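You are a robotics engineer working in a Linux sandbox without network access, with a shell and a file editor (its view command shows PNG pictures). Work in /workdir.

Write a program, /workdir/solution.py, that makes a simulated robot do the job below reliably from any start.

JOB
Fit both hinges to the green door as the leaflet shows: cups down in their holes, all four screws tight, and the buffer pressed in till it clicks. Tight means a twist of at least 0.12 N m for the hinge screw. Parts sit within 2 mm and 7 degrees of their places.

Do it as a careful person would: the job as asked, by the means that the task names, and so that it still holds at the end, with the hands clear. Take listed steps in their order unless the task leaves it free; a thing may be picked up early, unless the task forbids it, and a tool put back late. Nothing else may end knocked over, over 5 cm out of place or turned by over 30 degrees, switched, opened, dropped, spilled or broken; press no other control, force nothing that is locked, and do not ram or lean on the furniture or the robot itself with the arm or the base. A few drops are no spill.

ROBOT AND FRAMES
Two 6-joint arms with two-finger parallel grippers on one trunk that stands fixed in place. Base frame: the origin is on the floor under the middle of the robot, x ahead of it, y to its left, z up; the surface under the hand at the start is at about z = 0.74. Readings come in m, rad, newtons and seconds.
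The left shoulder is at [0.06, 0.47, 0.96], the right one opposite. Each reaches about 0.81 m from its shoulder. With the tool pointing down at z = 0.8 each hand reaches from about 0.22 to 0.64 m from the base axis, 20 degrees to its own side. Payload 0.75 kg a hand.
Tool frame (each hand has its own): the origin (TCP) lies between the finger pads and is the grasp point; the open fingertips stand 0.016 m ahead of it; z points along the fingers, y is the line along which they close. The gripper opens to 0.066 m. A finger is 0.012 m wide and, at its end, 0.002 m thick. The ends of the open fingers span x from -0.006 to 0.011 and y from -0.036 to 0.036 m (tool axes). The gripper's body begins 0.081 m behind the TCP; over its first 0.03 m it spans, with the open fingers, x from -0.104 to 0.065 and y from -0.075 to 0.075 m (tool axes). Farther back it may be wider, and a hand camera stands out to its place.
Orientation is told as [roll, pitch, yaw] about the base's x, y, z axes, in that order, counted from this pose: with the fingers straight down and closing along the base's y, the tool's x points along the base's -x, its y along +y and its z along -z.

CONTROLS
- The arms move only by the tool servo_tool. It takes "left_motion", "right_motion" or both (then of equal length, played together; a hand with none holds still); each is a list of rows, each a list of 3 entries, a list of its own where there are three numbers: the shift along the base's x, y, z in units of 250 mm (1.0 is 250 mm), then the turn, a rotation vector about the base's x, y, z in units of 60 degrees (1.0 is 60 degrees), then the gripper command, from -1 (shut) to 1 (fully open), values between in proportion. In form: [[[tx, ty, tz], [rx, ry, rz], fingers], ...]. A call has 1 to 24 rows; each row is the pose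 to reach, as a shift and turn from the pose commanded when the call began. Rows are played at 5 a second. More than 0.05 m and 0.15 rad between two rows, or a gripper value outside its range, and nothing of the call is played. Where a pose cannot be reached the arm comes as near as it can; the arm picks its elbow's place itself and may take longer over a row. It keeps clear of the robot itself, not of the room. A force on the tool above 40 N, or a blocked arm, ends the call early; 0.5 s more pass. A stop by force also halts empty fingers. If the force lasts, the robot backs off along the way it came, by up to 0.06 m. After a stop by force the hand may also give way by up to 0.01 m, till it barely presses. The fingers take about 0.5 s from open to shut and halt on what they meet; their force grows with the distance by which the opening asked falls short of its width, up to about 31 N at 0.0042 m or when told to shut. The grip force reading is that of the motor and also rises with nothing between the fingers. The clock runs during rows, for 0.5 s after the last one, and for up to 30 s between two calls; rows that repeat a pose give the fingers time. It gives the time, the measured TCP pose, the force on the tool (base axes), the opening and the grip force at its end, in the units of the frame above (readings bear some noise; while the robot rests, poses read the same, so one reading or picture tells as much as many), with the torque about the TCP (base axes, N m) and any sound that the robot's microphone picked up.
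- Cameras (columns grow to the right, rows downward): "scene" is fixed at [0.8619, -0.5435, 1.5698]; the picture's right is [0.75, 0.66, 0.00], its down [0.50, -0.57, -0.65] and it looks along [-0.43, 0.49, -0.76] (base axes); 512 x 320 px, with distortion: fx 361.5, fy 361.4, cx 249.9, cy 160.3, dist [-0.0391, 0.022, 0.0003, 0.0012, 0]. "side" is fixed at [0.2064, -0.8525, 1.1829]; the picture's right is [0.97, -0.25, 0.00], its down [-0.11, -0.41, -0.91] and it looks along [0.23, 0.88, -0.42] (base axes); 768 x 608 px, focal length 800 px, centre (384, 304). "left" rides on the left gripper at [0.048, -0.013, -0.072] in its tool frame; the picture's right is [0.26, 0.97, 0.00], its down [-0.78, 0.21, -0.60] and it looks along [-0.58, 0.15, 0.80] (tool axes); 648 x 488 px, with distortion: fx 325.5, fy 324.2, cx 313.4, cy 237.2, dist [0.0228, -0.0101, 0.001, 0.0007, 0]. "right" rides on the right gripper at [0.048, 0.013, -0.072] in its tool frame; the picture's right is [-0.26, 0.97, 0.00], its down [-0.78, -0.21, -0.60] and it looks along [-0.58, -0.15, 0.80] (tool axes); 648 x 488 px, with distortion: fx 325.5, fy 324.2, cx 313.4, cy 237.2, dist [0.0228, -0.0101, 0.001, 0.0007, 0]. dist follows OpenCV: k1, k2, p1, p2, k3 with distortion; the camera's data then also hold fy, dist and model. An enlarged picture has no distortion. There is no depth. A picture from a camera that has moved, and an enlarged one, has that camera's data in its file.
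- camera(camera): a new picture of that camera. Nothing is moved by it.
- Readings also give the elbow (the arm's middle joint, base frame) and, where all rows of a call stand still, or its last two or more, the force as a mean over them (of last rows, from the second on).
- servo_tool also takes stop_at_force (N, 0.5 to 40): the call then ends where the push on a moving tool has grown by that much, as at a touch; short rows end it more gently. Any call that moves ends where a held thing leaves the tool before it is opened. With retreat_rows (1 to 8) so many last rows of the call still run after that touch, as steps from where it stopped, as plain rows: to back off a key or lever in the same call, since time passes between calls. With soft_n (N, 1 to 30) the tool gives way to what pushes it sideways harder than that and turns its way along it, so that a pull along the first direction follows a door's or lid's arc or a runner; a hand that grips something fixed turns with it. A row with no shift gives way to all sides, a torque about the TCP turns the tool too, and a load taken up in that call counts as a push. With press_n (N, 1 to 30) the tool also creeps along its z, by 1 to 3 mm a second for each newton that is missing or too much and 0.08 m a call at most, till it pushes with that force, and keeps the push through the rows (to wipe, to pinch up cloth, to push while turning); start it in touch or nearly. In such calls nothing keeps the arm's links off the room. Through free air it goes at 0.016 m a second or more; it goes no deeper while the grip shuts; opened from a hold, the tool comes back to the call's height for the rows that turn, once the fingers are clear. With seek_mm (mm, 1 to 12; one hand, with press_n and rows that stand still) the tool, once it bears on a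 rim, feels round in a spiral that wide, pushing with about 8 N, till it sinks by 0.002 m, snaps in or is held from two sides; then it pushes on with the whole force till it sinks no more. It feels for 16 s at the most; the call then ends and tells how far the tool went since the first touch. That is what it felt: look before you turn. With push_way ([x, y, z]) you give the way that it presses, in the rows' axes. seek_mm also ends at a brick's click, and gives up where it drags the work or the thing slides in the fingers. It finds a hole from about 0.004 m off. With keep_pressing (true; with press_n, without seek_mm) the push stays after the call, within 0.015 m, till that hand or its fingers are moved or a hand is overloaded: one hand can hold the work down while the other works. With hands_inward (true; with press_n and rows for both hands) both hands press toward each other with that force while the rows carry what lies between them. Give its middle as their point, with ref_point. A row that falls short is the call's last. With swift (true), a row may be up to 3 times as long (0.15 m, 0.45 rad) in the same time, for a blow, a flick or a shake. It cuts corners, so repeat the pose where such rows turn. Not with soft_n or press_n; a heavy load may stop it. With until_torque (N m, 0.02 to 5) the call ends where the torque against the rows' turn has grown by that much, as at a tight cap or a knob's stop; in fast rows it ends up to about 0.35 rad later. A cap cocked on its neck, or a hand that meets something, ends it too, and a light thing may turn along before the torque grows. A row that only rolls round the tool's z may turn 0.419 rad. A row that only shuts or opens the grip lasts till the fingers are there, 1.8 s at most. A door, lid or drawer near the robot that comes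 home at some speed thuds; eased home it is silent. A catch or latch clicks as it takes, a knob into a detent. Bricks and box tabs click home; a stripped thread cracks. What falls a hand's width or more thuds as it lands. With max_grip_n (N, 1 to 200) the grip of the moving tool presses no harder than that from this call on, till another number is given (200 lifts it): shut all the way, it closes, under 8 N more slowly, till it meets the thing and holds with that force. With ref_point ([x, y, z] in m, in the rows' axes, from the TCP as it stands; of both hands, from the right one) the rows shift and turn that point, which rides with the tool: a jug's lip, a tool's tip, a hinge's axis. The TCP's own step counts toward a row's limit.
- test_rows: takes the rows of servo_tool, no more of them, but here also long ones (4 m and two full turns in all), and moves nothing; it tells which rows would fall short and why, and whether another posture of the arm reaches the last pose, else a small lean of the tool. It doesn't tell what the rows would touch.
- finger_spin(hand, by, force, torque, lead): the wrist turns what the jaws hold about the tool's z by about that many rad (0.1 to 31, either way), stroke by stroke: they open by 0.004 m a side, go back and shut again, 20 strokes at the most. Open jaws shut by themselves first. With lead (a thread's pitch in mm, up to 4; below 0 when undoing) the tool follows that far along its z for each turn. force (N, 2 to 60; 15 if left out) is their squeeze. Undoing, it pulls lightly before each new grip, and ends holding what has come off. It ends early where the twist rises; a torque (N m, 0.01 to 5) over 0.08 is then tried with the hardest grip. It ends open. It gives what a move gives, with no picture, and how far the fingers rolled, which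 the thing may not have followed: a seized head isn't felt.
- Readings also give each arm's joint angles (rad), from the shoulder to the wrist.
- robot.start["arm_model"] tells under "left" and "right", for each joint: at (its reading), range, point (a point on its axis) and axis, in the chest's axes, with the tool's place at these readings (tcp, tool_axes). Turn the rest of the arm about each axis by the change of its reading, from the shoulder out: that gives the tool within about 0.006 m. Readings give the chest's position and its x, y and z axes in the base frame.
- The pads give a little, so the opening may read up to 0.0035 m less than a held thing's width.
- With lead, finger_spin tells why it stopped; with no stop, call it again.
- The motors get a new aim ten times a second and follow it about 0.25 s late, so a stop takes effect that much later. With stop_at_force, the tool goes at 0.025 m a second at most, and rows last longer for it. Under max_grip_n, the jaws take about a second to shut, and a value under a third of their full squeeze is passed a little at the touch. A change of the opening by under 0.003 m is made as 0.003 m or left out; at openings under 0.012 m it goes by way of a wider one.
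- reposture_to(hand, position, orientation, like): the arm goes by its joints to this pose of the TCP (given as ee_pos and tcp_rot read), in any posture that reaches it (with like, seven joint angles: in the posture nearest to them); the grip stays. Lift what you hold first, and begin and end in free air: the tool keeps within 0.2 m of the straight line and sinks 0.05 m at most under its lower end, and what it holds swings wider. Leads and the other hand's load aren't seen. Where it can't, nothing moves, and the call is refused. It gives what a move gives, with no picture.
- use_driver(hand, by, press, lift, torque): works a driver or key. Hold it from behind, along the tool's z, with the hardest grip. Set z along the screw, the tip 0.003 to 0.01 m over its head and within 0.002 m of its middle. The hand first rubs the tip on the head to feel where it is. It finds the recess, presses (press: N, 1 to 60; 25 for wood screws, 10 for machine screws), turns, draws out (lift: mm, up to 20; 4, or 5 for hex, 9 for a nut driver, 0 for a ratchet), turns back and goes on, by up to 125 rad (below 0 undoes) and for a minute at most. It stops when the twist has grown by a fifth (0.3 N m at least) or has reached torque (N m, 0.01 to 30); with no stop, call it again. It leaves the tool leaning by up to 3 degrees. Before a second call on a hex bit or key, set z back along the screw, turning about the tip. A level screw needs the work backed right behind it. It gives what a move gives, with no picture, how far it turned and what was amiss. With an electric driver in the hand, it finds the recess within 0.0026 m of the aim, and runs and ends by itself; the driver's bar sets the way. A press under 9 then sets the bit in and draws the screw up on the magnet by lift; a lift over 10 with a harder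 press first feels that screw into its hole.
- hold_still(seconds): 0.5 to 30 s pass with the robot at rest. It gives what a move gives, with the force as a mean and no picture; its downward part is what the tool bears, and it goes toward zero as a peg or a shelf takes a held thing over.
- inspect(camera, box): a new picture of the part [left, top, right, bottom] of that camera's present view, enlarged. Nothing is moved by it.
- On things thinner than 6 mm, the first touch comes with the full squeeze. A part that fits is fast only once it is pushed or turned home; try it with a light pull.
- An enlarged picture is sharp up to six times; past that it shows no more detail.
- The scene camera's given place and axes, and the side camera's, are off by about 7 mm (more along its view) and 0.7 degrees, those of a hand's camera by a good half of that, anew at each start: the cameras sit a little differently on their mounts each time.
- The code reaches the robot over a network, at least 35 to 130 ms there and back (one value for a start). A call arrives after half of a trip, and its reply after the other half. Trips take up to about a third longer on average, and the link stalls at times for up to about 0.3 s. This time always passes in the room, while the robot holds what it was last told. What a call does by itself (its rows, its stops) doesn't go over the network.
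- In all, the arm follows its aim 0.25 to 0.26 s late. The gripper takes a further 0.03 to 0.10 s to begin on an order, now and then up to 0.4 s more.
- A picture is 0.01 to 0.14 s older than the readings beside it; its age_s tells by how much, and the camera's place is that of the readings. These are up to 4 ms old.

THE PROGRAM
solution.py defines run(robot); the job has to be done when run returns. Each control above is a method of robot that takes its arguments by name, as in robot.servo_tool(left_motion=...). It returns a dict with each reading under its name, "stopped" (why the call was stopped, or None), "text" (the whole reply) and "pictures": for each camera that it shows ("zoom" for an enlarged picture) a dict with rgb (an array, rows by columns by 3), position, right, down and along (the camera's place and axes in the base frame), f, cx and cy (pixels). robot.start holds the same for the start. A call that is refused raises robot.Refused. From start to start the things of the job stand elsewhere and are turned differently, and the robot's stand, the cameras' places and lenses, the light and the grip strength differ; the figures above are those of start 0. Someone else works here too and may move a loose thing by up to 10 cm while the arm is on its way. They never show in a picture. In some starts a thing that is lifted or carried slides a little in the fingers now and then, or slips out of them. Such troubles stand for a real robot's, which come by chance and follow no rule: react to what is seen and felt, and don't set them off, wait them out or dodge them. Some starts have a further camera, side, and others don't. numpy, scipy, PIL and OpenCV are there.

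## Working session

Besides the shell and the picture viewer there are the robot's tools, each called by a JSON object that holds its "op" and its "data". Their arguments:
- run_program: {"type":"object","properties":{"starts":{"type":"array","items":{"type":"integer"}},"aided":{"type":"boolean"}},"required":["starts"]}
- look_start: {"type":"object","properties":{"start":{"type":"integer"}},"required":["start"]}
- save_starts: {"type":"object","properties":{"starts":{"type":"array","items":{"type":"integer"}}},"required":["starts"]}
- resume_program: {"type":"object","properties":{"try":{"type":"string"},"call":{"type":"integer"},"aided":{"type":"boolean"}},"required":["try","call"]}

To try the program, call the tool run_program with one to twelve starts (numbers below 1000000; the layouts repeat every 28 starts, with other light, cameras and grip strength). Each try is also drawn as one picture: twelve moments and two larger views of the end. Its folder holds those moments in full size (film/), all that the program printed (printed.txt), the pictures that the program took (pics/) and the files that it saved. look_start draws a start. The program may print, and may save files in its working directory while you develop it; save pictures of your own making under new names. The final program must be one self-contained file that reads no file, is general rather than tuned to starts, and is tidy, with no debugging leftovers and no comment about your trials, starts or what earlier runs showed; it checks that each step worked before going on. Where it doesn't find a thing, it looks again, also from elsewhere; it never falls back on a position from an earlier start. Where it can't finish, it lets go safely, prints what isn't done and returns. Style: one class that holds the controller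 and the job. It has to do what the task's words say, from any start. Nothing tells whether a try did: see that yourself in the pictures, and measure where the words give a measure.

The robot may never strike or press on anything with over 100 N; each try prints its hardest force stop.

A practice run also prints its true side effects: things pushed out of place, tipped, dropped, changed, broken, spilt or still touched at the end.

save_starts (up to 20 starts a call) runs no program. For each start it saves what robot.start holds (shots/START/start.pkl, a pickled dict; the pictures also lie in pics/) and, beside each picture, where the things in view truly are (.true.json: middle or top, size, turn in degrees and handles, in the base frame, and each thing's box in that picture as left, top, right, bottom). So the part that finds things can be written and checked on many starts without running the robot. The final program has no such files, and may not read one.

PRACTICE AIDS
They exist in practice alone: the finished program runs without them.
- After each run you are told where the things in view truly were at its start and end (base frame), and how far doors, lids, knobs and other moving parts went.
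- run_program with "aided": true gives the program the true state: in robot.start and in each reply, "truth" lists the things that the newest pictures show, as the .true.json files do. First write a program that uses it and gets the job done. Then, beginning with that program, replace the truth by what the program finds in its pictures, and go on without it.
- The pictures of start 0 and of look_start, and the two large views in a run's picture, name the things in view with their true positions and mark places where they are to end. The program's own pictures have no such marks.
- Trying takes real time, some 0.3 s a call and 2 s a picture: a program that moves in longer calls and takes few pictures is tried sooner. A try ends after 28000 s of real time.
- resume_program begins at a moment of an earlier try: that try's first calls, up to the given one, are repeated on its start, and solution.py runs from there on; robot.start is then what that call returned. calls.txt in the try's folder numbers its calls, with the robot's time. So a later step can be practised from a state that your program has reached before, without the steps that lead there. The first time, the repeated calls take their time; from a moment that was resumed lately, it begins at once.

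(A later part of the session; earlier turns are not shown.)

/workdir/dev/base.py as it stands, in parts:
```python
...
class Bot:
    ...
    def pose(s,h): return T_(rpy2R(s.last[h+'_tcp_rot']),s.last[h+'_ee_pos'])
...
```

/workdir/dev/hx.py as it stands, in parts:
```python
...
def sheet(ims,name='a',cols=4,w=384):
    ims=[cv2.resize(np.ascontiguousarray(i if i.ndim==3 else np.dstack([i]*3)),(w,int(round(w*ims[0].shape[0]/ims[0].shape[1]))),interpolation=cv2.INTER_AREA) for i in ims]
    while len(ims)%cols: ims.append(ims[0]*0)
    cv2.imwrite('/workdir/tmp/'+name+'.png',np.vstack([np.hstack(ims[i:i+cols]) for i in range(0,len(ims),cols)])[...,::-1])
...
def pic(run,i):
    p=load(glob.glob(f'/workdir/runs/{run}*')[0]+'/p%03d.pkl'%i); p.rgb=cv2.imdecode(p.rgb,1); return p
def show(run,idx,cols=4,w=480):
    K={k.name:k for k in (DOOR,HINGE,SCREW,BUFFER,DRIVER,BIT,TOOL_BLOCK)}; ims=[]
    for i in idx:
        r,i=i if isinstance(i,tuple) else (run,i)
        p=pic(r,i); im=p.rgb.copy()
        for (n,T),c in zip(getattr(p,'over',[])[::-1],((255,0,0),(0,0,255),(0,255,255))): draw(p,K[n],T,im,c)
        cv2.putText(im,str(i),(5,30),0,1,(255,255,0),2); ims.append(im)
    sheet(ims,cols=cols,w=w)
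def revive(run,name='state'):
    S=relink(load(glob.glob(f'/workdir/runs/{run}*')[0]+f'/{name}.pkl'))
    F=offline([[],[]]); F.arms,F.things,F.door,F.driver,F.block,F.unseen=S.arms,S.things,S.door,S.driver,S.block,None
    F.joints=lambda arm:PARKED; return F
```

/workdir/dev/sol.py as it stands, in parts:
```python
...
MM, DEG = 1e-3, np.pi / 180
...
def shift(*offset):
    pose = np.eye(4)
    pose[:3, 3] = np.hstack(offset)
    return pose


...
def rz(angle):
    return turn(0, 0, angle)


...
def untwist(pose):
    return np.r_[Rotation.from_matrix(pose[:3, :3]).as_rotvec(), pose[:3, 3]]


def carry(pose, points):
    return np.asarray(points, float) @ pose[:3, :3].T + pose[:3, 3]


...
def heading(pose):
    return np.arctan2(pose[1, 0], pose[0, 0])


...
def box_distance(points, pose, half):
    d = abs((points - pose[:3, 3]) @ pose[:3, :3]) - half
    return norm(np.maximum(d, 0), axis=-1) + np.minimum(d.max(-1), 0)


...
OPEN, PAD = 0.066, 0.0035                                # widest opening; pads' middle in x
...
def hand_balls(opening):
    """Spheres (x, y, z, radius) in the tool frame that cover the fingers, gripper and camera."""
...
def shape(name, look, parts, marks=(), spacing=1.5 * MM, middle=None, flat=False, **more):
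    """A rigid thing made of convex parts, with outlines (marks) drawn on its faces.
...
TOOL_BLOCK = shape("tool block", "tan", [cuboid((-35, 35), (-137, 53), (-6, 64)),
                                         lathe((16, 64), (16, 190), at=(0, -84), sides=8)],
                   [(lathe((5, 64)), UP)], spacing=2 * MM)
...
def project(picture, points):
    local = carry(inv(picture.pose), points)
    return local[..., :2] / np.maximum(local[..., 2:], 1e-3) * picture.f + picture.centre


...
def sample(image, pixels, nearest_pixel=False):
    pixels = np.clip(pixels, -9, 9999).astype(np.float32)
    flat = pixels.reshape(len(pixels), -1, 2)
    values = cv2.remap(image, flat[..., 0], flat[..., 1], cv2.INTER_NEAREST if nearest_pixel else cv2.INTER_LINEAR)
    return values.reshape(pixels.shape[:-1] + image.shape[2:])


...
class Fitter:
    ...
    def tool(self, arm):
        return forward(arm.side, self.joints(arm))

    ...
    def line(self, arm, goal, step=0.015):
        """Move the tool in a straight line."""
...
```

```bash
cd /workdir/runs; grep 'tip\|STEP\|FAIL\|stands\|SHORT' 043_start4/log.txt | cut -c1-150 | head -50;  sed -n '/tighten screw 1/,$p' 043_start4/log.txt | cut -c1-200 | head -70
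```

```text
  0 STEP find the parts and the tools survey t=0 real=0
 41 SHORT ["right hand out of reach, approached as far as the arm can: row 15 (row 15: the arm can't take that pose from this posture; short by 0.018 
 80 STEP fit hinge 1 fit_hinge t=236 real=182
134 STEP fit hinge 2 fit_hinge t=337 real=256
150 SHORT ["left hand out of reach, approached as far as the arm can: row 21 (row 21: the arm can't take that pose from this posture; short by 0.015 m
167 STEP set screw 3 stand t=402 real=306
222 tip [-2.1  1.7  7.3] ([0.6, 0.093, 0.774], 1)
224 tip [-1.9  1.5  1.9] ([0.6, 0.092, 0.769], 1)
226 tip [-0.4  2.7  1.9] ([0.602, 0.094, 0.769], 1)
228 tip [-3.   1.3  1.8] ([0.599, 0.092, 0.769], 1)
230 tip [-3.6 -0.6  1.9] ([0.598, 0.09, 0.769], 1)
232 tip [0.5 2.6 1.7] ([0.602, 0.093, 0.768], 0)
234 tip [-2.2  3.1  1.8] ([0.599, 0.094, 0.769], 1)
236 tip [-3.2  2.9  1.7] ([0.598, 0.094, 0.769], 0)
238 tip [-3.7  1.9  1.8] ([0.598, 0.093, 0.769], 1)
240 tip [-2.7  0.4  1.7] ([0.599, 0.091, 0.769], 0)
242 tip [-2.1  1.5  1.7] ([0.599, 0.092, 0.769], 1)
244 tip [-0.2  2.7  1.7] ([0.601, 0.093, 0.769], 1)
246 tip [-0.5 -0.1 -0.5] ([0.601, 0.092, 0.766], 0)
250 stands True 0.76 [0.7 1.3] [ 0.1 -0.3 -0.5] ([0.601, 0.092, 0.766], 0) pic 64
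250 STEP set screw 4 stand t=562 real=492
293 tip [1.1 0.9 7.2] ([0.603, 0.141, 0.773], 3)
295 tip [-0.6 -0.   0.6] ([0.601, 0.141, 0.766], 0)
299 stands True 0.84 [0.3 1. ] [-0.  -0.  -0.5] ([0.601, 0.141, 0.766], 0) pic 75
299 STEP set screw 1 stand t=658 real=591
307 FAIL the right arm was stopped: stopped in row 4 (right hand): the force on the tool passed its limit at 45 N (the readings are from after the sto
308 STEP set screw 1 stand t=678 real=609
369 tip [2.1 0.2 6.8] ([0.604, -0.137, 0.774], 1)
371 tip [ 0.4 -0.3 -0.8] ([0.602, -0.138, 0.766], 0)
375 stands True 0.85 [0.3 1.3] [ 0.  -0.1 -0.7] ([0.602, -0.138, 0.766], 0) pic 86
375 STEP set screw 2 stand t=788 real=731
394 tip [ 0.2 -0.5  6.1] ([0.602, -0.09, 0.773], 5)
396 tip [ 0.5 -0.2 -0.9] ([0.602, -0.09, 0.766], 0)
400 stands True 0.78 [0.  1.1] [ 0.   0.  -0.7] ([0.602, -0.09, 0.766], 0) pic 93
400 STEP tighten screw 1 drive t=830 real=771
400 FAIL no grip brings the driver to its place
401 STEP tighten screw 1 drive t=832 real=773
408 FAIL no grip brings the driver to its place
409 STEP tighten screw 1 drive t=847 real=784
437 FAIL the screw is not seen under the bit
438 STEP find the door find_door t=889 real=822
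443 STEP see whether a screw is in its hole look_again t=906 real=839
455 stands True 0.94 [-0.6  0.1] [ 0.1 -0.2 -0.7] ([0.602, -0.138, 0.766], 0) pic 110
455 STEP tighten screw 1 stow_driver t=929 real=861
480 STEP tighten screw 1 park t=970 real=900
480 STEP tighten screw 1 park t=970 real=900
400 STEP tighten screw 1 drive t=830 real=771
400 FAIL no grip brings the driver to its place
401 STEP tighten screw 1 drive t=832 real=773
408 FAIL no grip brings the driver to its place
409 STEP tighten screw 1 drive t=847 real=784
418 grip driver right fine z [ 1.    0.   -0.09] x [0.1 0.  1. ] q [ 0.5  0.8  1.5  1.  -0.9  2.5]
420 refine driver True 0.67 pic 102
422    dab [-1.2 -0.   0.4] deep 0 
423    dab [ 1.8 -0.9 -0.9] deep 0 
424    dab [-0.6  2.2  0.2] deep 0.0 
425    dab [-1.2 -1.5 -0.5] deep 0.0 
426    dab [ 0.5 -0.3  0.6] deep 0.0 
427    shut w 41.6
429 hold True 0.78 w 41.6 [0.7 0.7 0.2] [-1.4  1.   0.6] pic 103
431 hold True 0.79 w 41.6 [0.5 0.7 0.1] [-1.2  1.1  0.5] pic 104
432    dab [-2.4 -0.7 -2.7] deep 0 
433    dab [-0.8  1.1  0.4] deep 0 
434 aim True bit 0.77 screw 0.72 [-0.8  3.5 18.6] pic 105
435    dab [ 1.6  0.2 -0.9] deep 0 
436    dab [ 0.3 -1.   1.8] deep 0 
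437 aim False bit 0.83 screw 0.45 [-0.1 -0.6 10.8] pic 106
437 FAIL the screw is not seen under the bit
438 STEP find the door find_door t=889 real=822
443 door True 0.81 [499.1   4.1] 0.48 pic 107
443 STEP see whether a screw is in its hole look_again t=906 real=839
446 hold True 0.77 w 41.6 [0.4 1.2 0.4] [-1.7  1.1  0.4] pic 108
448    dab [-0.9 -2.9  1.4] deep 0 
449    dab [-0.8  0.4 -1.4] deep 0.003 
453 refine driver True 0.56 pic 109
453 set down
455 door True 0.69 [499.8   5.8] 0.33 pic 110
455 stands True 0.94 [-0.6  0.1] [ 0.1 -0.2 -0.7] ([0.602, -0.138, 0.766], 0) pic 110
455 STEP tighten screw 1 stow_driver t=929 real=861
455 grip driver right fine z [1.   0.   0.09] x [-0.1  0.   1. ] q [ 0.7  0.6  1.4 -0.   1.2 -0.1]
457 refine driver True 0.55 pic 111
459    dab [-0.7  1.7  0.9] deep 0 
460    dab [ 0.4 -1.7  0.2] deep 0 
461    dab [-3.1 -2.1 -2.9] deep 0.0 
462    dab [0.1 1.  1.3] deep 0.0 
463    dab [ 1.8 -0.7  0.5] deep 0.0 
464    dab [ 0.5  0.1 -0.4] deep 0.0 
465    shut w 41.8
467 hold True 0.74 w 41.8 [-0.   1.2  0.4] [-0.8  0.5 -0.2] pic 112
470 hold True 0.73 w 41.8 [-0.5  0.3 -0. ] [-0.1  0.9 -0.3] pic 113
472    dab [-3.3  1.1 -1. ] deep 0 
473    dab [ 0.8 -1.  -0.6] deep 0 
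474    dab [ 1.8 -0.1 -6.2] deep 0.008 
480 refine driver True 0.52 pic 115
480 STEP tighten screw 1 park t=970 real=900
480 STEP tighten screw 1 park t=970 real=900
END ['tighten screw 1', 'tighten screw 2', 'tighten screw 3', 'tighten screw 4', 'set the buffer', 'press the buffer in'] 482 calls real 905 979.5
```

```bash
cd /workdir/runs; grep SHORT 043_start4/log.txt | cut -c120-400; sed -n '/^167 STEP/,/^222/p;/^299 STEP/,/^369/p' 043_start4/log.txt | grep -v ' dab' | cut -c1-150; cd ..;  python3 -c "
import sys; sys.path.insert(0,'dev')
from hx import *
show('043_start0',[30,31,32,33,35,39,40,41,('043_start4',105),('043_start4',106),('043_start3',43),('043_start3',44)],w=440)"
```

```text
m this posture; short by 0.018 m and 0.087 rad)"] [ 0.39 -0.11  2.26 -0.86  0.01 -1.88]
 this posture; short by 0.015 m and 0.07 rad)"] [0.48 0.72 1.35 1.84 0.05 1.31]
167 STEP set screw 3 stand t=402 real=306
167 grip screw right rough z [ 0.97  0.   -0.23] x [-0.2  0.7 -0.7] q [ 1.   0.7  1.4 -0.   1.  -2.2]
175 refine screw True 0.65 pic 41
181    shut w 9.8
183 hold False 0.18 w 9.8 [-0. -0.  0.] [ 0.8  0.  -2.6] pic 42
185 hold True 0.34 w 9.8 [-0.4 -0.6  1.1] [0.1 0.1 6.7] pic 43
187 hold True 0.32 w 9.8 [-0.3 -1.   1.5] [ 0.  -0.   6.7] pic 44
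194 refine screw False 0.22 pic 45
198 examine screw [411. -55. 761.] True 0.69
198 set down
198 grip screw left fine z [ 0.79  0.   -0.62] x [-0.6  0.  -0.8] q [ 1.1  1.   0.8 -0.4  1.1 -2. ]
204 refine screw True 0.75 pic 47
212    shut w 9.8
214 hold True 0.51 w 9.8 [ 0.5  0.1 -1.4] [-0.8  0.1  2.5] pic 48
217 hold True 0.65 w 9.8 [ 1.  -0.1 -2.5] [-0.8  0.3  2.5] pic 49
218 door True 0.69 [502.   5.] -0.29 pic 50
222 hold True 0.57 w 9.8 [ 1.   0.3 -2.8] [-0.9  0.3  2.6] pic 51
299 STEP set screw 1 stand t=658 real=591
299 grip screw right fine z [ 0.53  0.   -0.85] x [-0.8  0.  -0.5] q [-0.1  0.9  1.2  0.8  1.2  1.1]
304 refine screw True 0.85 pic 76
307 FAIL the right arm was stopped: stopped in row 4 (right hand): the force on the tool passed its limit at 45 N (the readings are from after the sto
308 STEP set screw 1 stand t=678 real=609
308 grip screw right fine z [ 0.53  0.   -0.85] x [-0.8  0.  -0.5] q [-0.1  0.9  1.2  0.8  1.2  1.1]
310 take_aim False
311 refine screw True 0.81 pic 77
321    shut w 0.0
323 grip screw right fine z [ 0.53  0.   -0.85] x [-0.8  0.  -0.5] q [-0.1  1.   1.2  0.8  1.3  1.1]
325 refine screw True 0.75 pic 78
335    shut w 0.0
337 grip screw right fine z [ 0.6  0.  -0.8] x [-0.8  0.  -0.6] q [-0.   0.9  1.2  0.7  1.2  1.1]
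339 refine screw True 0.81 pic 79
347    shut w 0.0
349 grip screw right fine z [ 0.67  0.   -0.74] x [-0.7  0.  -0.7] q [-0.   0.9  1.2  0.6  1.2  1.2]
351 refine screw True 0.81 pic 80
358    shut w 9.1
360 hold True 0.66 w 9.1 [-3.7 -0.7 -1.2] [-4.3  0.9  5.6] pic 81
363 hold True 0.71 w 9.1 [-3.5 -0.4 -2.4] [-4.4  1.   5.6] pic 82
364 door True 0.76 [501.9   5.4] 0.41 pic 83
369 hold True 0.61 w 9.1 [-3.2 -0.5 -2.5] [-4.5  1.   5.7] pic 84
```

View /workdir/tmp/a.png

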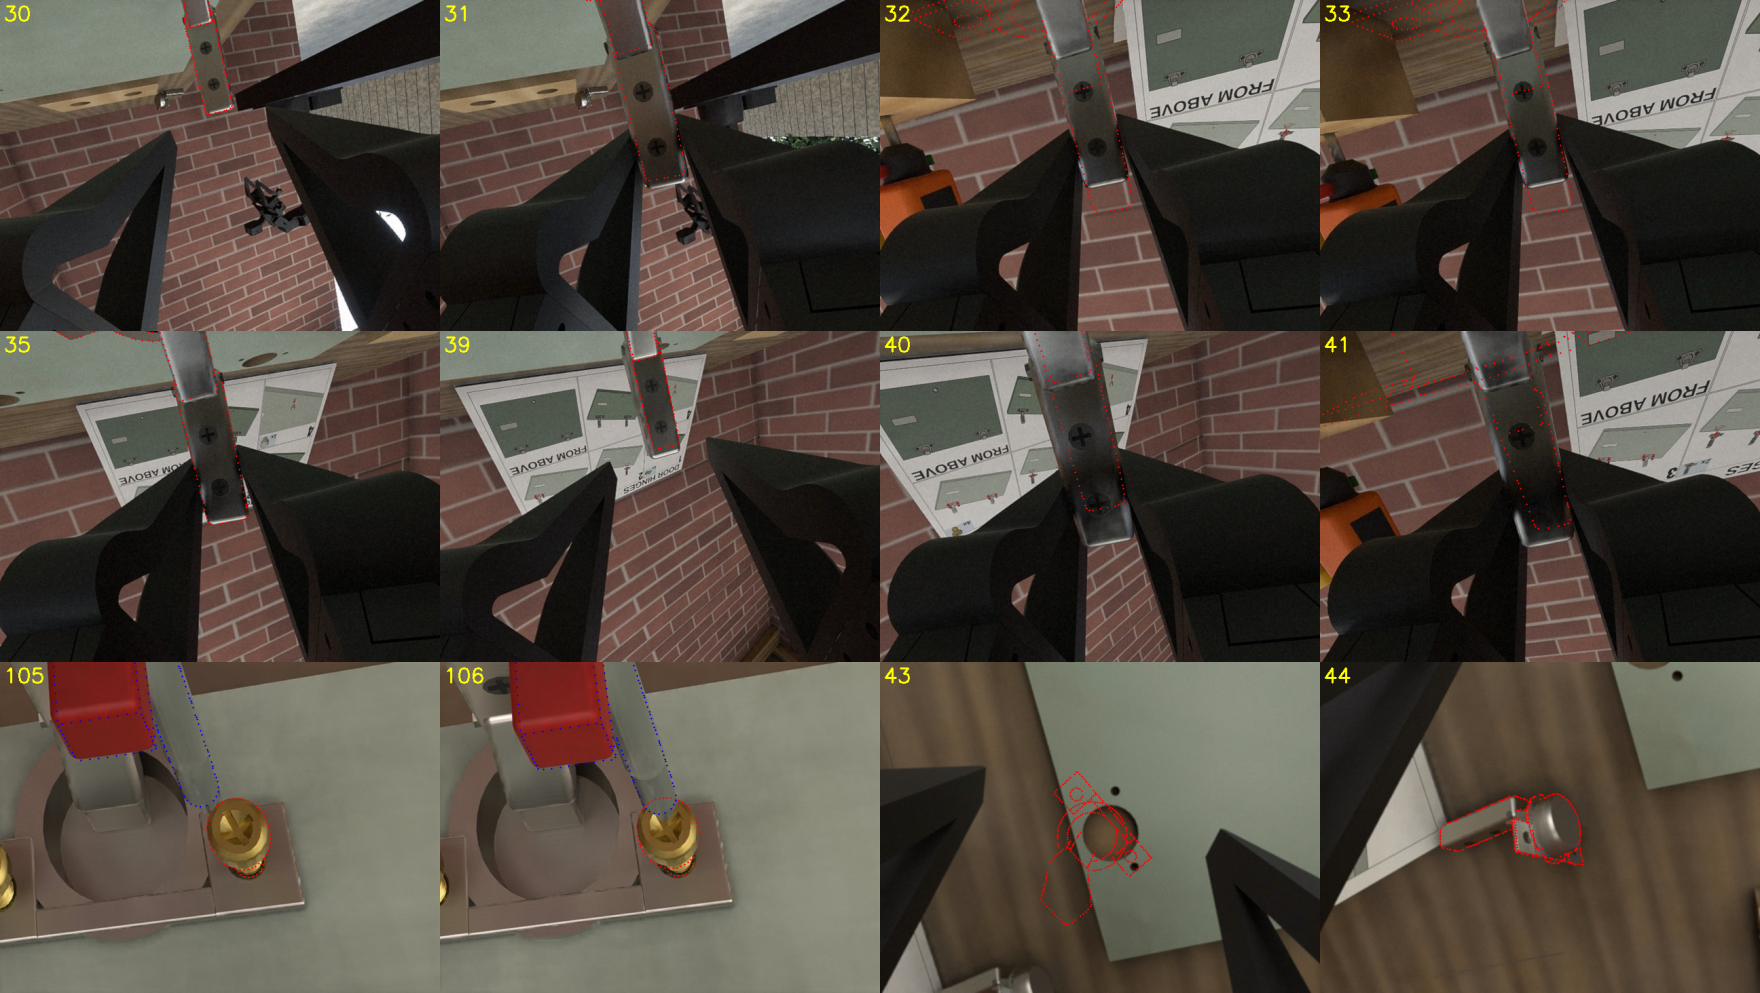

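```bash
cd /workdir; sed -n '/^299 STEP/,/^360/p' runs/043_start4/log.txt | cut -c1-110 | grep ' dab' | tr '\n' ';' | sed 's/  */ /g'; python3 -c "
import sys; sys.path.insert(0,'dev')
from hx import *
F=revive('043_start4'); print([(t.kind.name,t.pose[:3,3].round(3),round(heading(t.pose)/DEG)) for t in F.things if t.kind.size>.12])
p=pic('043_start4',76); print(p.over[0][1].round(3), [t for t in p.truth if 'screw' in t['name']], p.tool.round(3))
print(F.arms[1].bias*1e3, untwist(F.arms[1].mount)*1e3)
show('043_start4',[76,77,80,81,42,43,45,46],w=440)"
```

```text
306 dab [ 18.2 -17.2 33.2] deep 0 ;313 dab [ 2.6 -0.2 5.5] deep 0 ;314 dab [2.9 0.1 5.9] deep 0 ;315 dab [ 9.2 0.1 16.8] deep 0.002 ;316 dab [ 3.7 -0.7 17.1] deep 0.002 ;317 dab [ 2.3 -1.8 17.8] deep 0.002 ;318 dab [ 1.8 -2.7 17.2] deep 0.002 ;319 dab [ 1.4 -2.3 17.3] deep 0.002 ;320 dab [ 1.2 -1.7 18. ] deep 0.002 ;327 dab [2.8 0.1 5.8] deep 0 ;328 dab [3.4 0.1 6.3] deep 0 ;329 dab [ 9.4 -0.1 16.7] deep 0.002 ;330 dab [ 5.1 -0.9 17.1] deep 0.002 ;331 dab [ 3. -1.6 18. ] deep 0.002 ;332 dab [-0.2 -2.8 18.1] deep 0.002 ;333 dab [ 2.2 -2.2 17.7] deep 0.002 ;334 dab [ 0.1 -2.6 18.5] deep 0.002 ;341 dab [ 0.2 -0.3 0.8] deep 0 ;342 dab [-0.4 -0.8 0.6] deep 0 ;343 dab [ 7.7 -1.9 11. ] deep 0.002 ;344 dab [ 3.3 -1.3 12.1] deep 0.002 ;345 dab [ 2.6 -0.4 12. ] deep 0.002 ;346 dab [ 1.6 -0.4 12.1] deep 0.002 ;353 dab [ 0.5 -0.8 0.3] deep 0 ;354 dab [-1.1 0. -0.8] deep 0 ;355 dab [4.6 0.1 6.4] deep 0.002 ;356 dab [ 3.3 -0.4 6.6] deep 0.002 ;357 dab [1.2 0.6 7.1] deep 0.002 ;[('leaflet', array([0.77, 0.01, 0.74]), -9), ('hinge block', array([0.51, 0.31, 0.74]), 0), ('screw block', array([ 0.44, -0.3 ,  0.74]), 0), ('tool block', array([ 0.72, -0.3 ,  0.75]), -16), ('driver', array([ 0.71, -0.3 ,  0.75]), -10)]
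[[ 0.01  1.    0.05  0.57]
 [-0.24  0.05 -0.97 -0.32]
 [-0.97  0.    0.24  0.74]
 [ 0.    0.    0.    1.  ]] [{'name': 'hinge screw', 'centre': [0.576, -0.331, 0.744], 'size': [0.011, 0.011, 0.017], 'yaw': 92.0, 'tilt': 76, 'foot_top_z': [0.737, 0.752]}, {'name': 'hinge screw', 'centre': [0.601, 0.141, 0.766], 'size': [0.011, 0.011, 0.017], 'yaw': 165.0, 'tilt': 0, 'foot_top_z': [0.757, 0.774]}, {'name': 'hinge screw', 'centre': [0.404, -0.451, 0.744], 'size': [0.011, 0.011, 0.017], 'yaw': -171.0, 'tilt': 77, 'foot_top_z': [0.736, 0.753]}, {'name': 'hinge screw', 'centre': [0.601, 0.093, 0.766], 'size': [0.011, 0.011, 0.017], 'yaw': 44.0, 'tilt': 0, 'foot_top_z': [0.757, 0.774]}, {'name': 'cross screwdriver', 'centre': [0.665, -0.392, 0.841], 'size': [0.032, 0.028, 0.19], 'yaw': -113.0, 'tilt': 1, 'foot_top_z': [0.746, 0.936]}, {'name': 'electric cross screwdriver shaft', 'centre': [0.698, -0.315, 0.795], 'moves': 'turns', 'axis': [0.0, -0.01, 1.0], 'pivot': [0.697, -0.315, 0.746], 'now': 0.1, 'shut_open': [0.0, 360.0]}, {'name': 'screw block', 'centre': [0.445, -0.3, 0.749], 'size': [0.09, 0.14, 0.018], 'yaw': -90.0, 'tilt': 0, 'foot_top_z': [0.74, 0.758]}, {'name': 'electric cross screwdriver', 'centre': [0.698, -0.316, 0.899], 'size': [0.042, 0.042, 0.134], 'yaw': -113.0, 'tilt': 0, 'foot_top_z': [0.832, 0.966]}] [[-0.07  1.   -0.02  0.58]
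 [ 0.7   0.07  0.71 -0.37]
 [ 0.71  0.04 -0.7   0.8 ]
 [ 0.    0.    0.    1.  ]]
[ -3.86  -1.34   0.51  27.75  12.78 100.83] [-2.11  2.88  1.58  0.6   4.69 -1.47]
```

View /workdir/tmp/a.png

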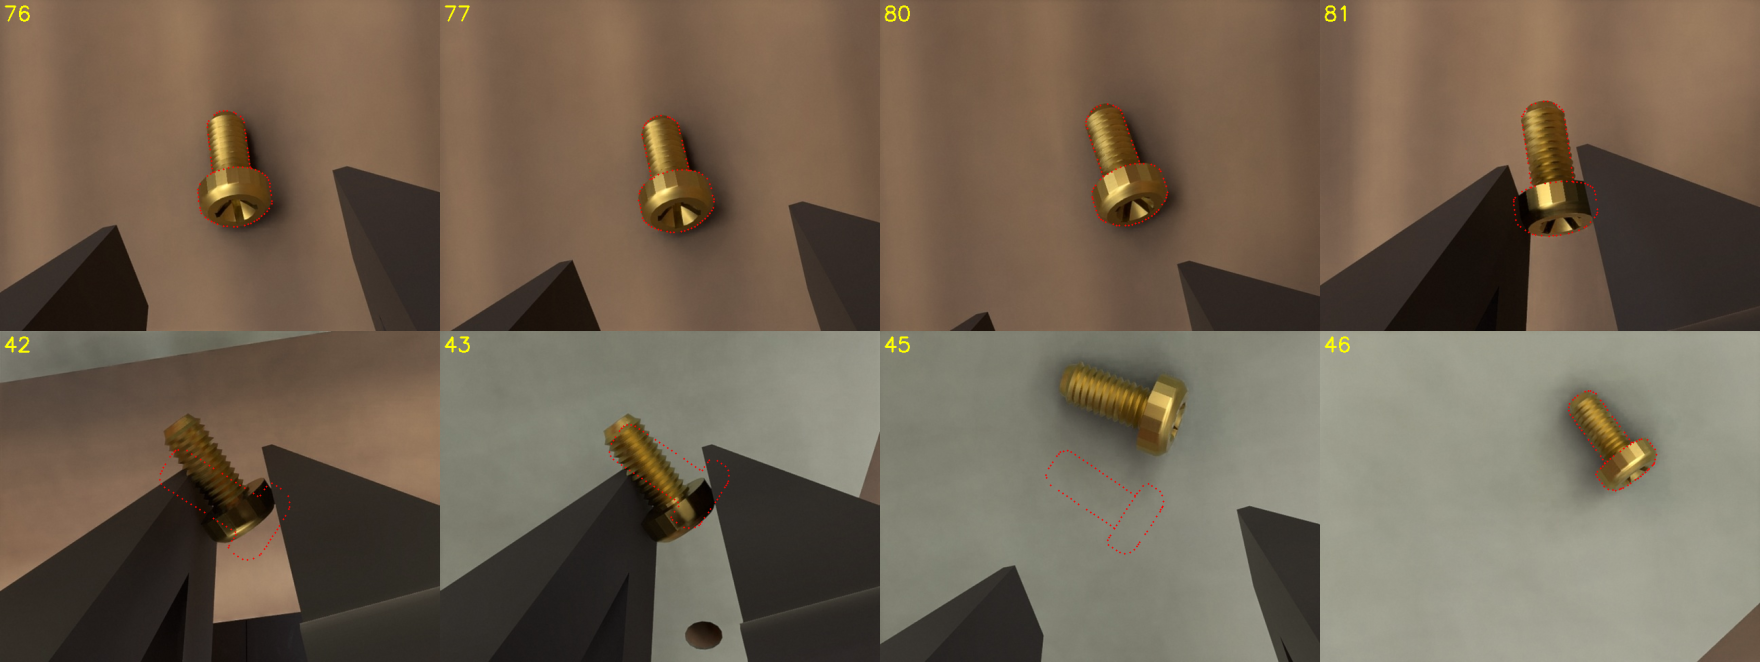

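```bash
cd /workdir; cat > tmp/q.py <<'EOF'
import sys; sys.path.insert(0,'dev')
from hx import *
for i in range(15,112):
    p=pic('043_start4',i)
    d=[t for t in p.truth if t['name']=='electric cross screwdriver']
    if d: print(i,p.arm,None if p.point is None else np.round(p.point,3),d[0]['centre'],d[0]['yaw'],d[0]['tilt'], p.n)
p=pic('043_start4',76); F=revive('043_start4')
T=shift(.693,-.315,.746)@rz(-25*DEG)
tool=shift(.576,-.3265,.7455)@shift(-p.tool[:3,3])@p.tool@shift(-PAD,0,-.013)
b=hand_balls(.024); P=carry(tool,b[:,:3])
for pose,half in TOOL_BLOCK.boxes:
    d=box_distance(P,T@pose,half)-b[:,3]; print(d.min(),b[d.argmin()])
print((P[:,2]-b[:,3]).min()-.74)
EOF
python3 tmp/q.py
```

```text
17 right [ 0.45 -0.36  0.76] [0.693, -0.315, 0.899] -115.0 0 59
19 right [ 0.73 -0.27  0.9 ] [0.693, -0.315, 0.899] -115.0 0 67
20 right None [0.693, -0.315, 0.899] -115.0 0 68
21 right [ 0.73 -0.27  0.9 ] [0.693, -0.315, 0.899] -115.0 0 70
22 right [ 0.35 -0.06  0.74] [0.693, -0.315, 0.899] -115.0 0 72
23 right [ 0.57 -0.33  0.74] [0.693, -0.315, 0.899] -115.0 0 74
24 right [ 0.34 -0.12  0.74] [0.693, -0.315, 0.899] -115.0 0 76
25 right [ 0.41 -0.45  0.74] [0.693, -0.315, 0.899] -115.0 0 78
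26 right [ 0.45 -0.36  0.74] [0.693, -0.315, 0.899] -115.0 0 80
29 left [ 0.41 -0.11  0.85] [0.693, -0.315, 0.899] -115.0 0 96
30 left [ 0.41 -0.11  0.8 ] [0.693, -0.315, 0.899] -115.0 0 103
31 right [ 0.41 -0.11  0.8 ] [0.693, -0.315, 0.899] -115.0 0 109
32 right [ 0.41 -0.11  0.83] [0.693, -0.315, 0.899] -115.0 0 118
33 right [ 0.61 -0.12  0.83] [0.693, -0.315, 0.899] -115.0 0 120
34 right [ 0.61 -0.11  0.76] [0.693, -0.315, 0.899] -115.0 0 122
35 right [ 0.61 -0.11  0.77] [0.693, -0.315, 0.899] -115.0 0 134
38 left [0.61 0.12 0.83] [0.693, -0.315, 0.899] -115.0 0 153
39 left [0.61 0.12 0.76] [0.693, -0.315, 0.899] -115.0 0 155
40 left [0.61 0.12 0.77] [0.693, -0.315, 0.899] -115.0 0 167
41 right [ 0.35 -0.06  0.74] [0.693, -0.315, 0.899] -115.0 0 175
42 right [ 0.35 -0.06  0.76] [0.693, -0.315, 0.899] -115.0 0 183
43 right [ 0.41 -0.05  0.79] [0.693, -0.315, 0.899] -115.0 0 185
44 right [ 0.41 -0.05  0.78] [0.693, -0.315, 0.899] -115.0 0 187
45 right [ 0.41 -0.06  0.76] [0.693, -0.315, 0.899] -115.0 0 194
46 right [ 0.41 -0.06  0.76] [0.693, -0.315, 0.899] -115.0 0 198
47 left [ 0.41 -0.07  0.76] [0.693, -0.315, 0.899] -115.0 0 204
48 left [ 0.41 -0.07  0.78] [0.693, -0.315, 0.899] -115.0 0 214
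49 left [0.6  0.09 0.79] [0.693, -0.315, 0.899] -115.0 0 217
50 left [0.6  0.1  0.76] [0.693, -0.315, 0.899] -115.0 0 218
51 left [0.6  0.1  0.77] [0.693, -0.315, 0.899] -115.0 0 222
52 left [0.6  0.1  0.77] [0.693, -0.315, 0.899] -115.0 0 224
53 left [0.6  0.1  0.77] [0.693, -0.315, 0.899] -115.0 0 226
54 left [0.6  0.1  0.77] [0.693, -0.315, 0.899] -115.0 0 228
55 left [0.6  0.1  0.77] [0.693, -0.315, 0.899] -115.0 0 230
56 left [0.6  0.1  0.77] [0.693, -0.315, 0.899] -115.0 0 232
57 left [0.6  0.1  0.77] [0.693, -0.315, 0.899] -115.0 0 234
58 left [0.6  0.1  0.77] [0.693, -0.315, 0.899] -115.0 0 236
59 left [0.6  0.1  0.77] [0.693, -0.315, 0.899] -115.0 0 238
60 left [0.6  0.1  0.77] [0.693, -0.315, 0.899] -115.0 0 240
61 left [0.6  0.1  0.77] [0.693, -0.315, 0.899] -115.0 0 242
62 left [0.6  0.1  0.77] [0.693, -0.315, 0.899] -115.0 0 244
63 left [0.6  0.1  0.77] [0.693, -0.315, 0.899] -115.0 0 246
64 left [0.6  0.1  0.76] [0.693, -0.315, 0.899] -115.0 0 250
65 right [ 0.34 -0.12  0.74] [0.693, -0.315, 0.899] -115.0 0 256
66 right [ 0.34 -0.12  0.76] [0.693, -0.315, 0.899] -115.0 0 263
67 right [ 0.41 -0.1   0.79] [0.693, -0.315, 0.899] -115.0 0 266
68 right [ 0.41 -0.1   0.76] [0.693, -0.315, 0.899] -115.0 0 273
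69 left [ 0.41 -0.1   0.76] [0.693, -0.315, 0.899] -115.0 0 278
70 left [ 0.41 -0.1   0.78] [0.693, -0.315, 0.899] -115.0 0 285
72 left [0.6  0.14 0.76] [0.693, -0.315, 0.899] -115.0 0 290
76 right [ 0.57 -0.33  0.74] [0.698, -0.316, 0.899] -113.0 0 304
77 right [ 0.57 -0.33  0.74] [0.706, -0.313, 0.899] -111.0 1 311
78 right [ 0.57 -0.33  0.74] [0.715, -0.311, 0.899] -110.0 2 325
79 right [ 0.57 -0.33  0.74] [0.722, -0.309, 0.899] -107.0 2 339
80 right [ 0.57 -0.33  0.74] [0.723, -0.309, 0.899] -106.0 2 351
81 right [ 0.57 -0.33  0.76] [0.723, -0.309, 0.899] -106.0 2 360
82 right [ 0.61 -0.13  0.8 ] [0.723, -0.309, 0.899] -106.0 2 363
83 right [ 0.6  -0.13  0.76] [0.723, -0.309, 0.899] -106.0 2 364
84 right [ 0.6  -0.13  0.77] [0.723, -0.309, 0.899] -106.0 2 369
85 right [ 0.6  -0.13  0.77] [0.723, -0.309, 0.899] -106.0 2 371
86 right [ 0.6  -0.13  0.76] [0.723, -0.309, 0.899] -106.0 2 375
87 right [ 0.4  -0.45  0.74] [0.723, -0.309, 0.899] -106.0 2 378
88 right [ 0.4  -0.45  0.76] [0.723, -0.309, 0.899] -106.0 2 385
89 right [ 0.6  -0.08  0.8 ] [0.723, -0.309, 0.899] -106.0 2 388
90 right [ 0.6  -0.09  0.76] [0.723, -0.309, 0.899] -106.0 2 389
91 right [ 0.6  -0.09  0.77] [0.723, -0.309, 0.899] -106.0 2 394
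92 right [ 0.6  -0.09  0.77] [0.723, -0.309, 0.899] -106.0 2 396
93 right [ 0.6  -0.09  0.76] [0.723, -0.309, 0.899] -106.0 2 400
94 right [ 0.81 -0.24  0.9 ] [0.723, -0.309, 0.899] -106.0 2 405
95 right None [0.723, -0.309, 0.899] -106.0 2 406
96 right [ 0.81 -0.24  0.9 ] [0.723, -0.309, 0.899] -106.0 2 408
97 right [ 0.85 -0.24  0.9 ] [0.723, -0.309, 0.899] -106.0 2 411
98 right None [0.723, -0.309, 0.899] -106.0 2 412
99 right [ 0.85 -0.24  0.9 ] [0.723, -0.309, 0.899] -106.0 2 414
100 right None [0.723, -0.309, 0.899] -106.0 2 415
101 right [ 0.67 -0.32  0.9 ] [0.723, -0.309, 0.899] -106.0 2 418
102 right [ 0.72 -0.31  0.9 ] [0.723, -0.309, 0.899] -106.0 2 420
103 right [ 0.72 -0.31  0.96] [0.723, -0.31, 0.966] -106.0 2 429
104 right [ 0.6  -0.14  0.96] [0.602, -0.138, 0.968] -91.0 1 431
105 right [ 0.6  -0.13  0.77] [0.601, -0.136, 0.946] -91.0 1 434
106 right [ 0.6  -0.14  0.77] [0.601, -0.138, 0.938] -91.0 0 437
107 left None [0.24, -0.453, 1.059] 95.0 110 443
108 right [ 0.41 -0.16  0.81] [0.41, -0.168, 0.817] 135.0 91 446
109 right [ 0.41 -0.16  0.78] [0.41, -0.164, 0.779] 135.0 90 453
110 right [ 0.6  -0.13  0.76] [0.41, -0.164, 0.779] 135.0 90 455
111 right [ 0.41 -0.16  0.78] [0.41, -0.164, 0.779] 135.0 90 457
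-0.02071796332567672 [-0.01  0.05 -0.09  0.02]
-0.025583164193328907 [ 0.01  0.06 -0.09  0.02]
0.0002462144329409277
```

```bash
cd /workdir; python3 -c "
import sys; sys.path.insert(0,'dev')
from hx import *
show('043_start4',[19,20,21,94,95,96,99,101],w=440)"
```

```text
(no output)
```

View /workdir/tmp/a.png

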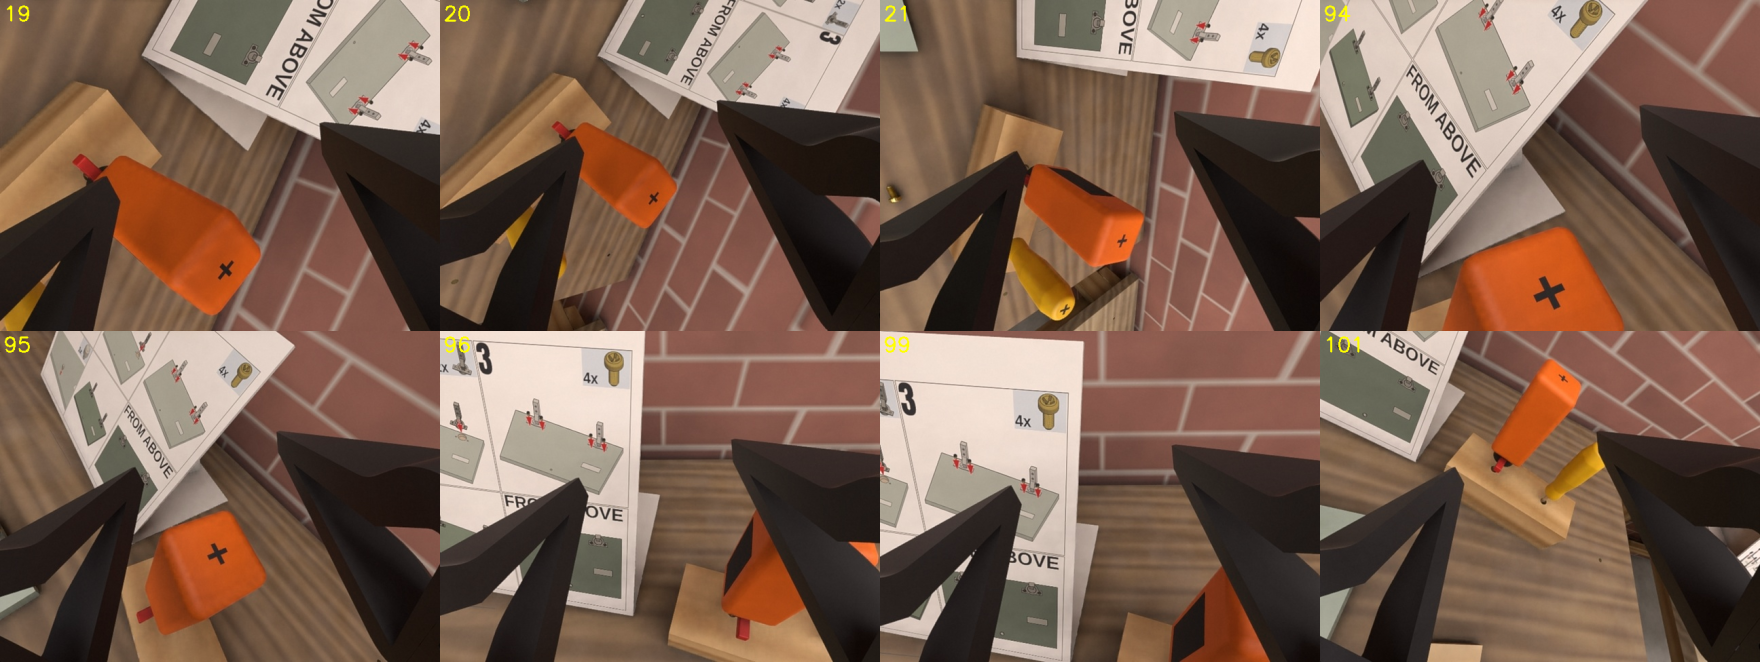

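```bash
cd /workdir; cat dev/t3.py dev/t4.py dev/t5.py; cd dev; time python3 t4.py 2>&1 | cut -c1-200 | tail -40
```

```text
from hx import *
import sys
DOORS={4:(.505,0),25:(.555,-.1)}
DRV={8:(.76,-.33,-106),23:(.68,-.25,-90)}
def world(s):
    F=offline([[],[]]); F.joints=lambda arm:PARKED
    for t in truths(s):
        K,T=true_pose(t)
        if K is DOOR: F.door=Record(kind=K,pose=T)
        elif K and not any(o.kind is K and norm(o.pose[:3,3]-T[:3,3])<.01 for o in F.things): F.things.append(Record(kind=K,pose=T,misses=0))
    if F.door is None: F.door=Record(kind=DOOR,pose=shift(*DOORS[s],.758))
    if s in DRV: F.things.append(Record(kind=DRIVER,pose=shift(*DRV[s][:2],.746)@rz((DRV[s][2]+90)*DEG),misses=0))
    d=[t for t in F.things if t.kind is DRIVER][0]
    F.things+=[Record(kind=TOOL_BLOCK,pose=d.pose),Record(kind=LEAFLET,pose=shift(F.door.pose[0,3]+.21,F.door.pose[1,3]+.04,TABLE))]
    return F
def best(F,t,targets,lift):
    pl,fp,fg=F.prospects(t,targets,lift)
    pose=canonical(t.kind,t.pose); j,c=F.grip_costs(t,rolled(pose,t.kind.spins if abs(pose[2,2])>.9 else [0]),F.lift(t),F.obstacles(t))
    return '%.1f'%(c+fg[:,None]).min()
if __name__=='__main__':
  for s in map(int,sys.argv[1:]):
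    F=world(s); t0=time.time(); D=F.door.pose; out=[]
    H=[t for t in F.things if t.kind is HINGE]
    out+=['H']+['/'.join(best(F,h,(D@c)[None],.035) for c in CUPS) for h in H]
    for h,c in zip(H,CUPS): h.pose=D@c
    eyes=[D@c@shift(e) for c in CUPS for e in EYES]
    out+=['S']+['/'.join(best(F,t,rolled(e),.025) for e in (eyes[0],eyes[2])) for t in F.things if t.kind is SCREW]
    out+=['B']+[best(F,t,rolled(D@shift(BUFFER_HOLE)),.025) for t in F.things if t.kind is BUFFER]
    out+=['D']+['/'.join(best(F,t,rolled(shift(0,0,.012)@e),.03) for e in eyes) for t in F.things if t.kind is DRIVER]
    print(s,*out,'%.0fs'%(time.time()-t0),flush=True)
from t3 import *
for s in range(28):
    F=world(s)
    for t in F.things:
        if t.kind in (SCREW,BUFFER,HINGE):
          for flip in ((0,) if t.kind is HINGE else (0,1)):
            m=carry(t.pose,t.kind.middle); T=shift(m)@rz(np.pi*flip)@shift(-m)@t.pose
            pose=canonical(t.kind,T); c=F.grip_costs(t,pose[None],F.lift(t),F.obstacles(t))[1]
            if not np.isfinite(c).any():
                c0=F.grip_costs(t,pose[None],F.lift(t),None)[1]; c1=F.grip_costs(t,pose[None],F.lift(t),[(shift(9,9,9),np.ones(3))])[1]
                near=min((min(box_distance(carry(T,t.kind.hull),o.pose@b,h).min() for b,h in o.kind.boxes),o.kind.name) for o in F.things+[F.door] if o is not t)
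                print(s,t.kind.name,flip,(m*1e3).round(),'tip az %.0f'%(np.arctan2(-T[1,2],-T[0,2])/DEG),'ik %.1f table %.1f'%(c0.min(),c1.min()),'%.0f %s'%(near[0]*1e3,near[1]))
from t3 import *
def plan(F,label=''):
    im=np.full((700,1300,3),255,np.uint8); px=lambda P:np.c_[650-P[:,1]*1000,900-P[:,0]*1000].round().astype(np.int32)
    D=F.door.pose
    cv2.line(im,(0,int(900-(D[0,3]-.19)*1000)),(1300,int(900-(D[0,3]-.19)*1000)),(0,0,0),2)
    for y in (-.47,.47): cv2.circle(im,(int(650-y*1000),840),685,(200,200,255),2)
    for t in [F.door]+F.things:
        for part in t.kind.parts: cv2.fillConvexPoly(im,cv2.convexHull(px(carry(t.pose,part))),{'door':(150,200,150),'screw':(255,0,0),'buffer':(0,0,255),'hinge':(90,90,90),'driver':(255,128,0),'leaflet':(220,220,220)}.get(t.kind.name,(220,190,130)))
    for c in CUPS: cv2.circle(im,tuple(px((D@c)[None,:3,3])[0].tolist()),17,(0,0,0),2)
    cv2.putText(im,label,(10,50),0,2,(0,0,0),3); return im
if __name__=='__main__': sheet([plan(world(s),str(s)) for s in map(int,sys.argv[1:])],cols=3,w=640)
15 hinge 0 [375. 263. 763.] tip az 42 ik 0.3 table 0.6 5 door
16 buffer 0 [ 532. -244.  748.] tip az -61 ik 0.2 table 0.4 -0 screw block
16 buffer 1 [ 532. -244.  748.] tip az 119 ik 0.2 table 0.4 2 screw block
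17 hinge 0 [675. 249. 762.] tip az 110 ik 0.6 table inf 20 leaflet
20 buffer 1 [ 526. -412.  748.] tip az -6 ik 0.2 table 0.4 0 screw block
21 screw 0 [ 549. -234.  744.] tip az -175 ik 0.2 table 0.8 19 tool block
real	0m15.844s
user	0m15.851s
sys	0m0.154s
```

```bash
cd /workdir; cat > tmp/q.py <<'EOF'
import sys; sys.path.insert(0,'dev')
from hx import *
ims=[]
for run,i in (('043_start0',28),('043_start0',29),('043_start0',31),('043_start4',30),('043_start4',31),('041_start3',30),('041_start3',36),('043_start0',26),('043_start4',36),('043_start1',27)):
    p=pic(run,i); T=[T for n,T in p.over if n=='hinge'][0]
    e=carry(inv(T),p.pose[:3,3]); x=.011 if e[0]<.018 else .0257
    g=np.dstack(np.meshgrid(np.arange(-15,15,.1),np.arange(80,0,-.1)))*MM
    P=np.dstack([np.full(g.shape[:2],x),g]); im=sample(p.rgb,project(p,carry(T,P)))
    im=np.clip(im*1.5,0,255).astype(np.uint8)
    for z in range(0,80,10): cv2.line(im,(0,800-z*10),(25,800-z*10),(255,255,0),1); cv2.putText(im,str(z),(0,795-z*10),0,.6,(255,255,0),1)
    cv2.putText(im,'x=%.0f'%(x*1e3),(120,30),0,1,(255,0,0),2); ims.append(im)
sheet(ims,cols=10,w=180)
EOF
python3 tmp/q.py
```

```text
(no output)
```

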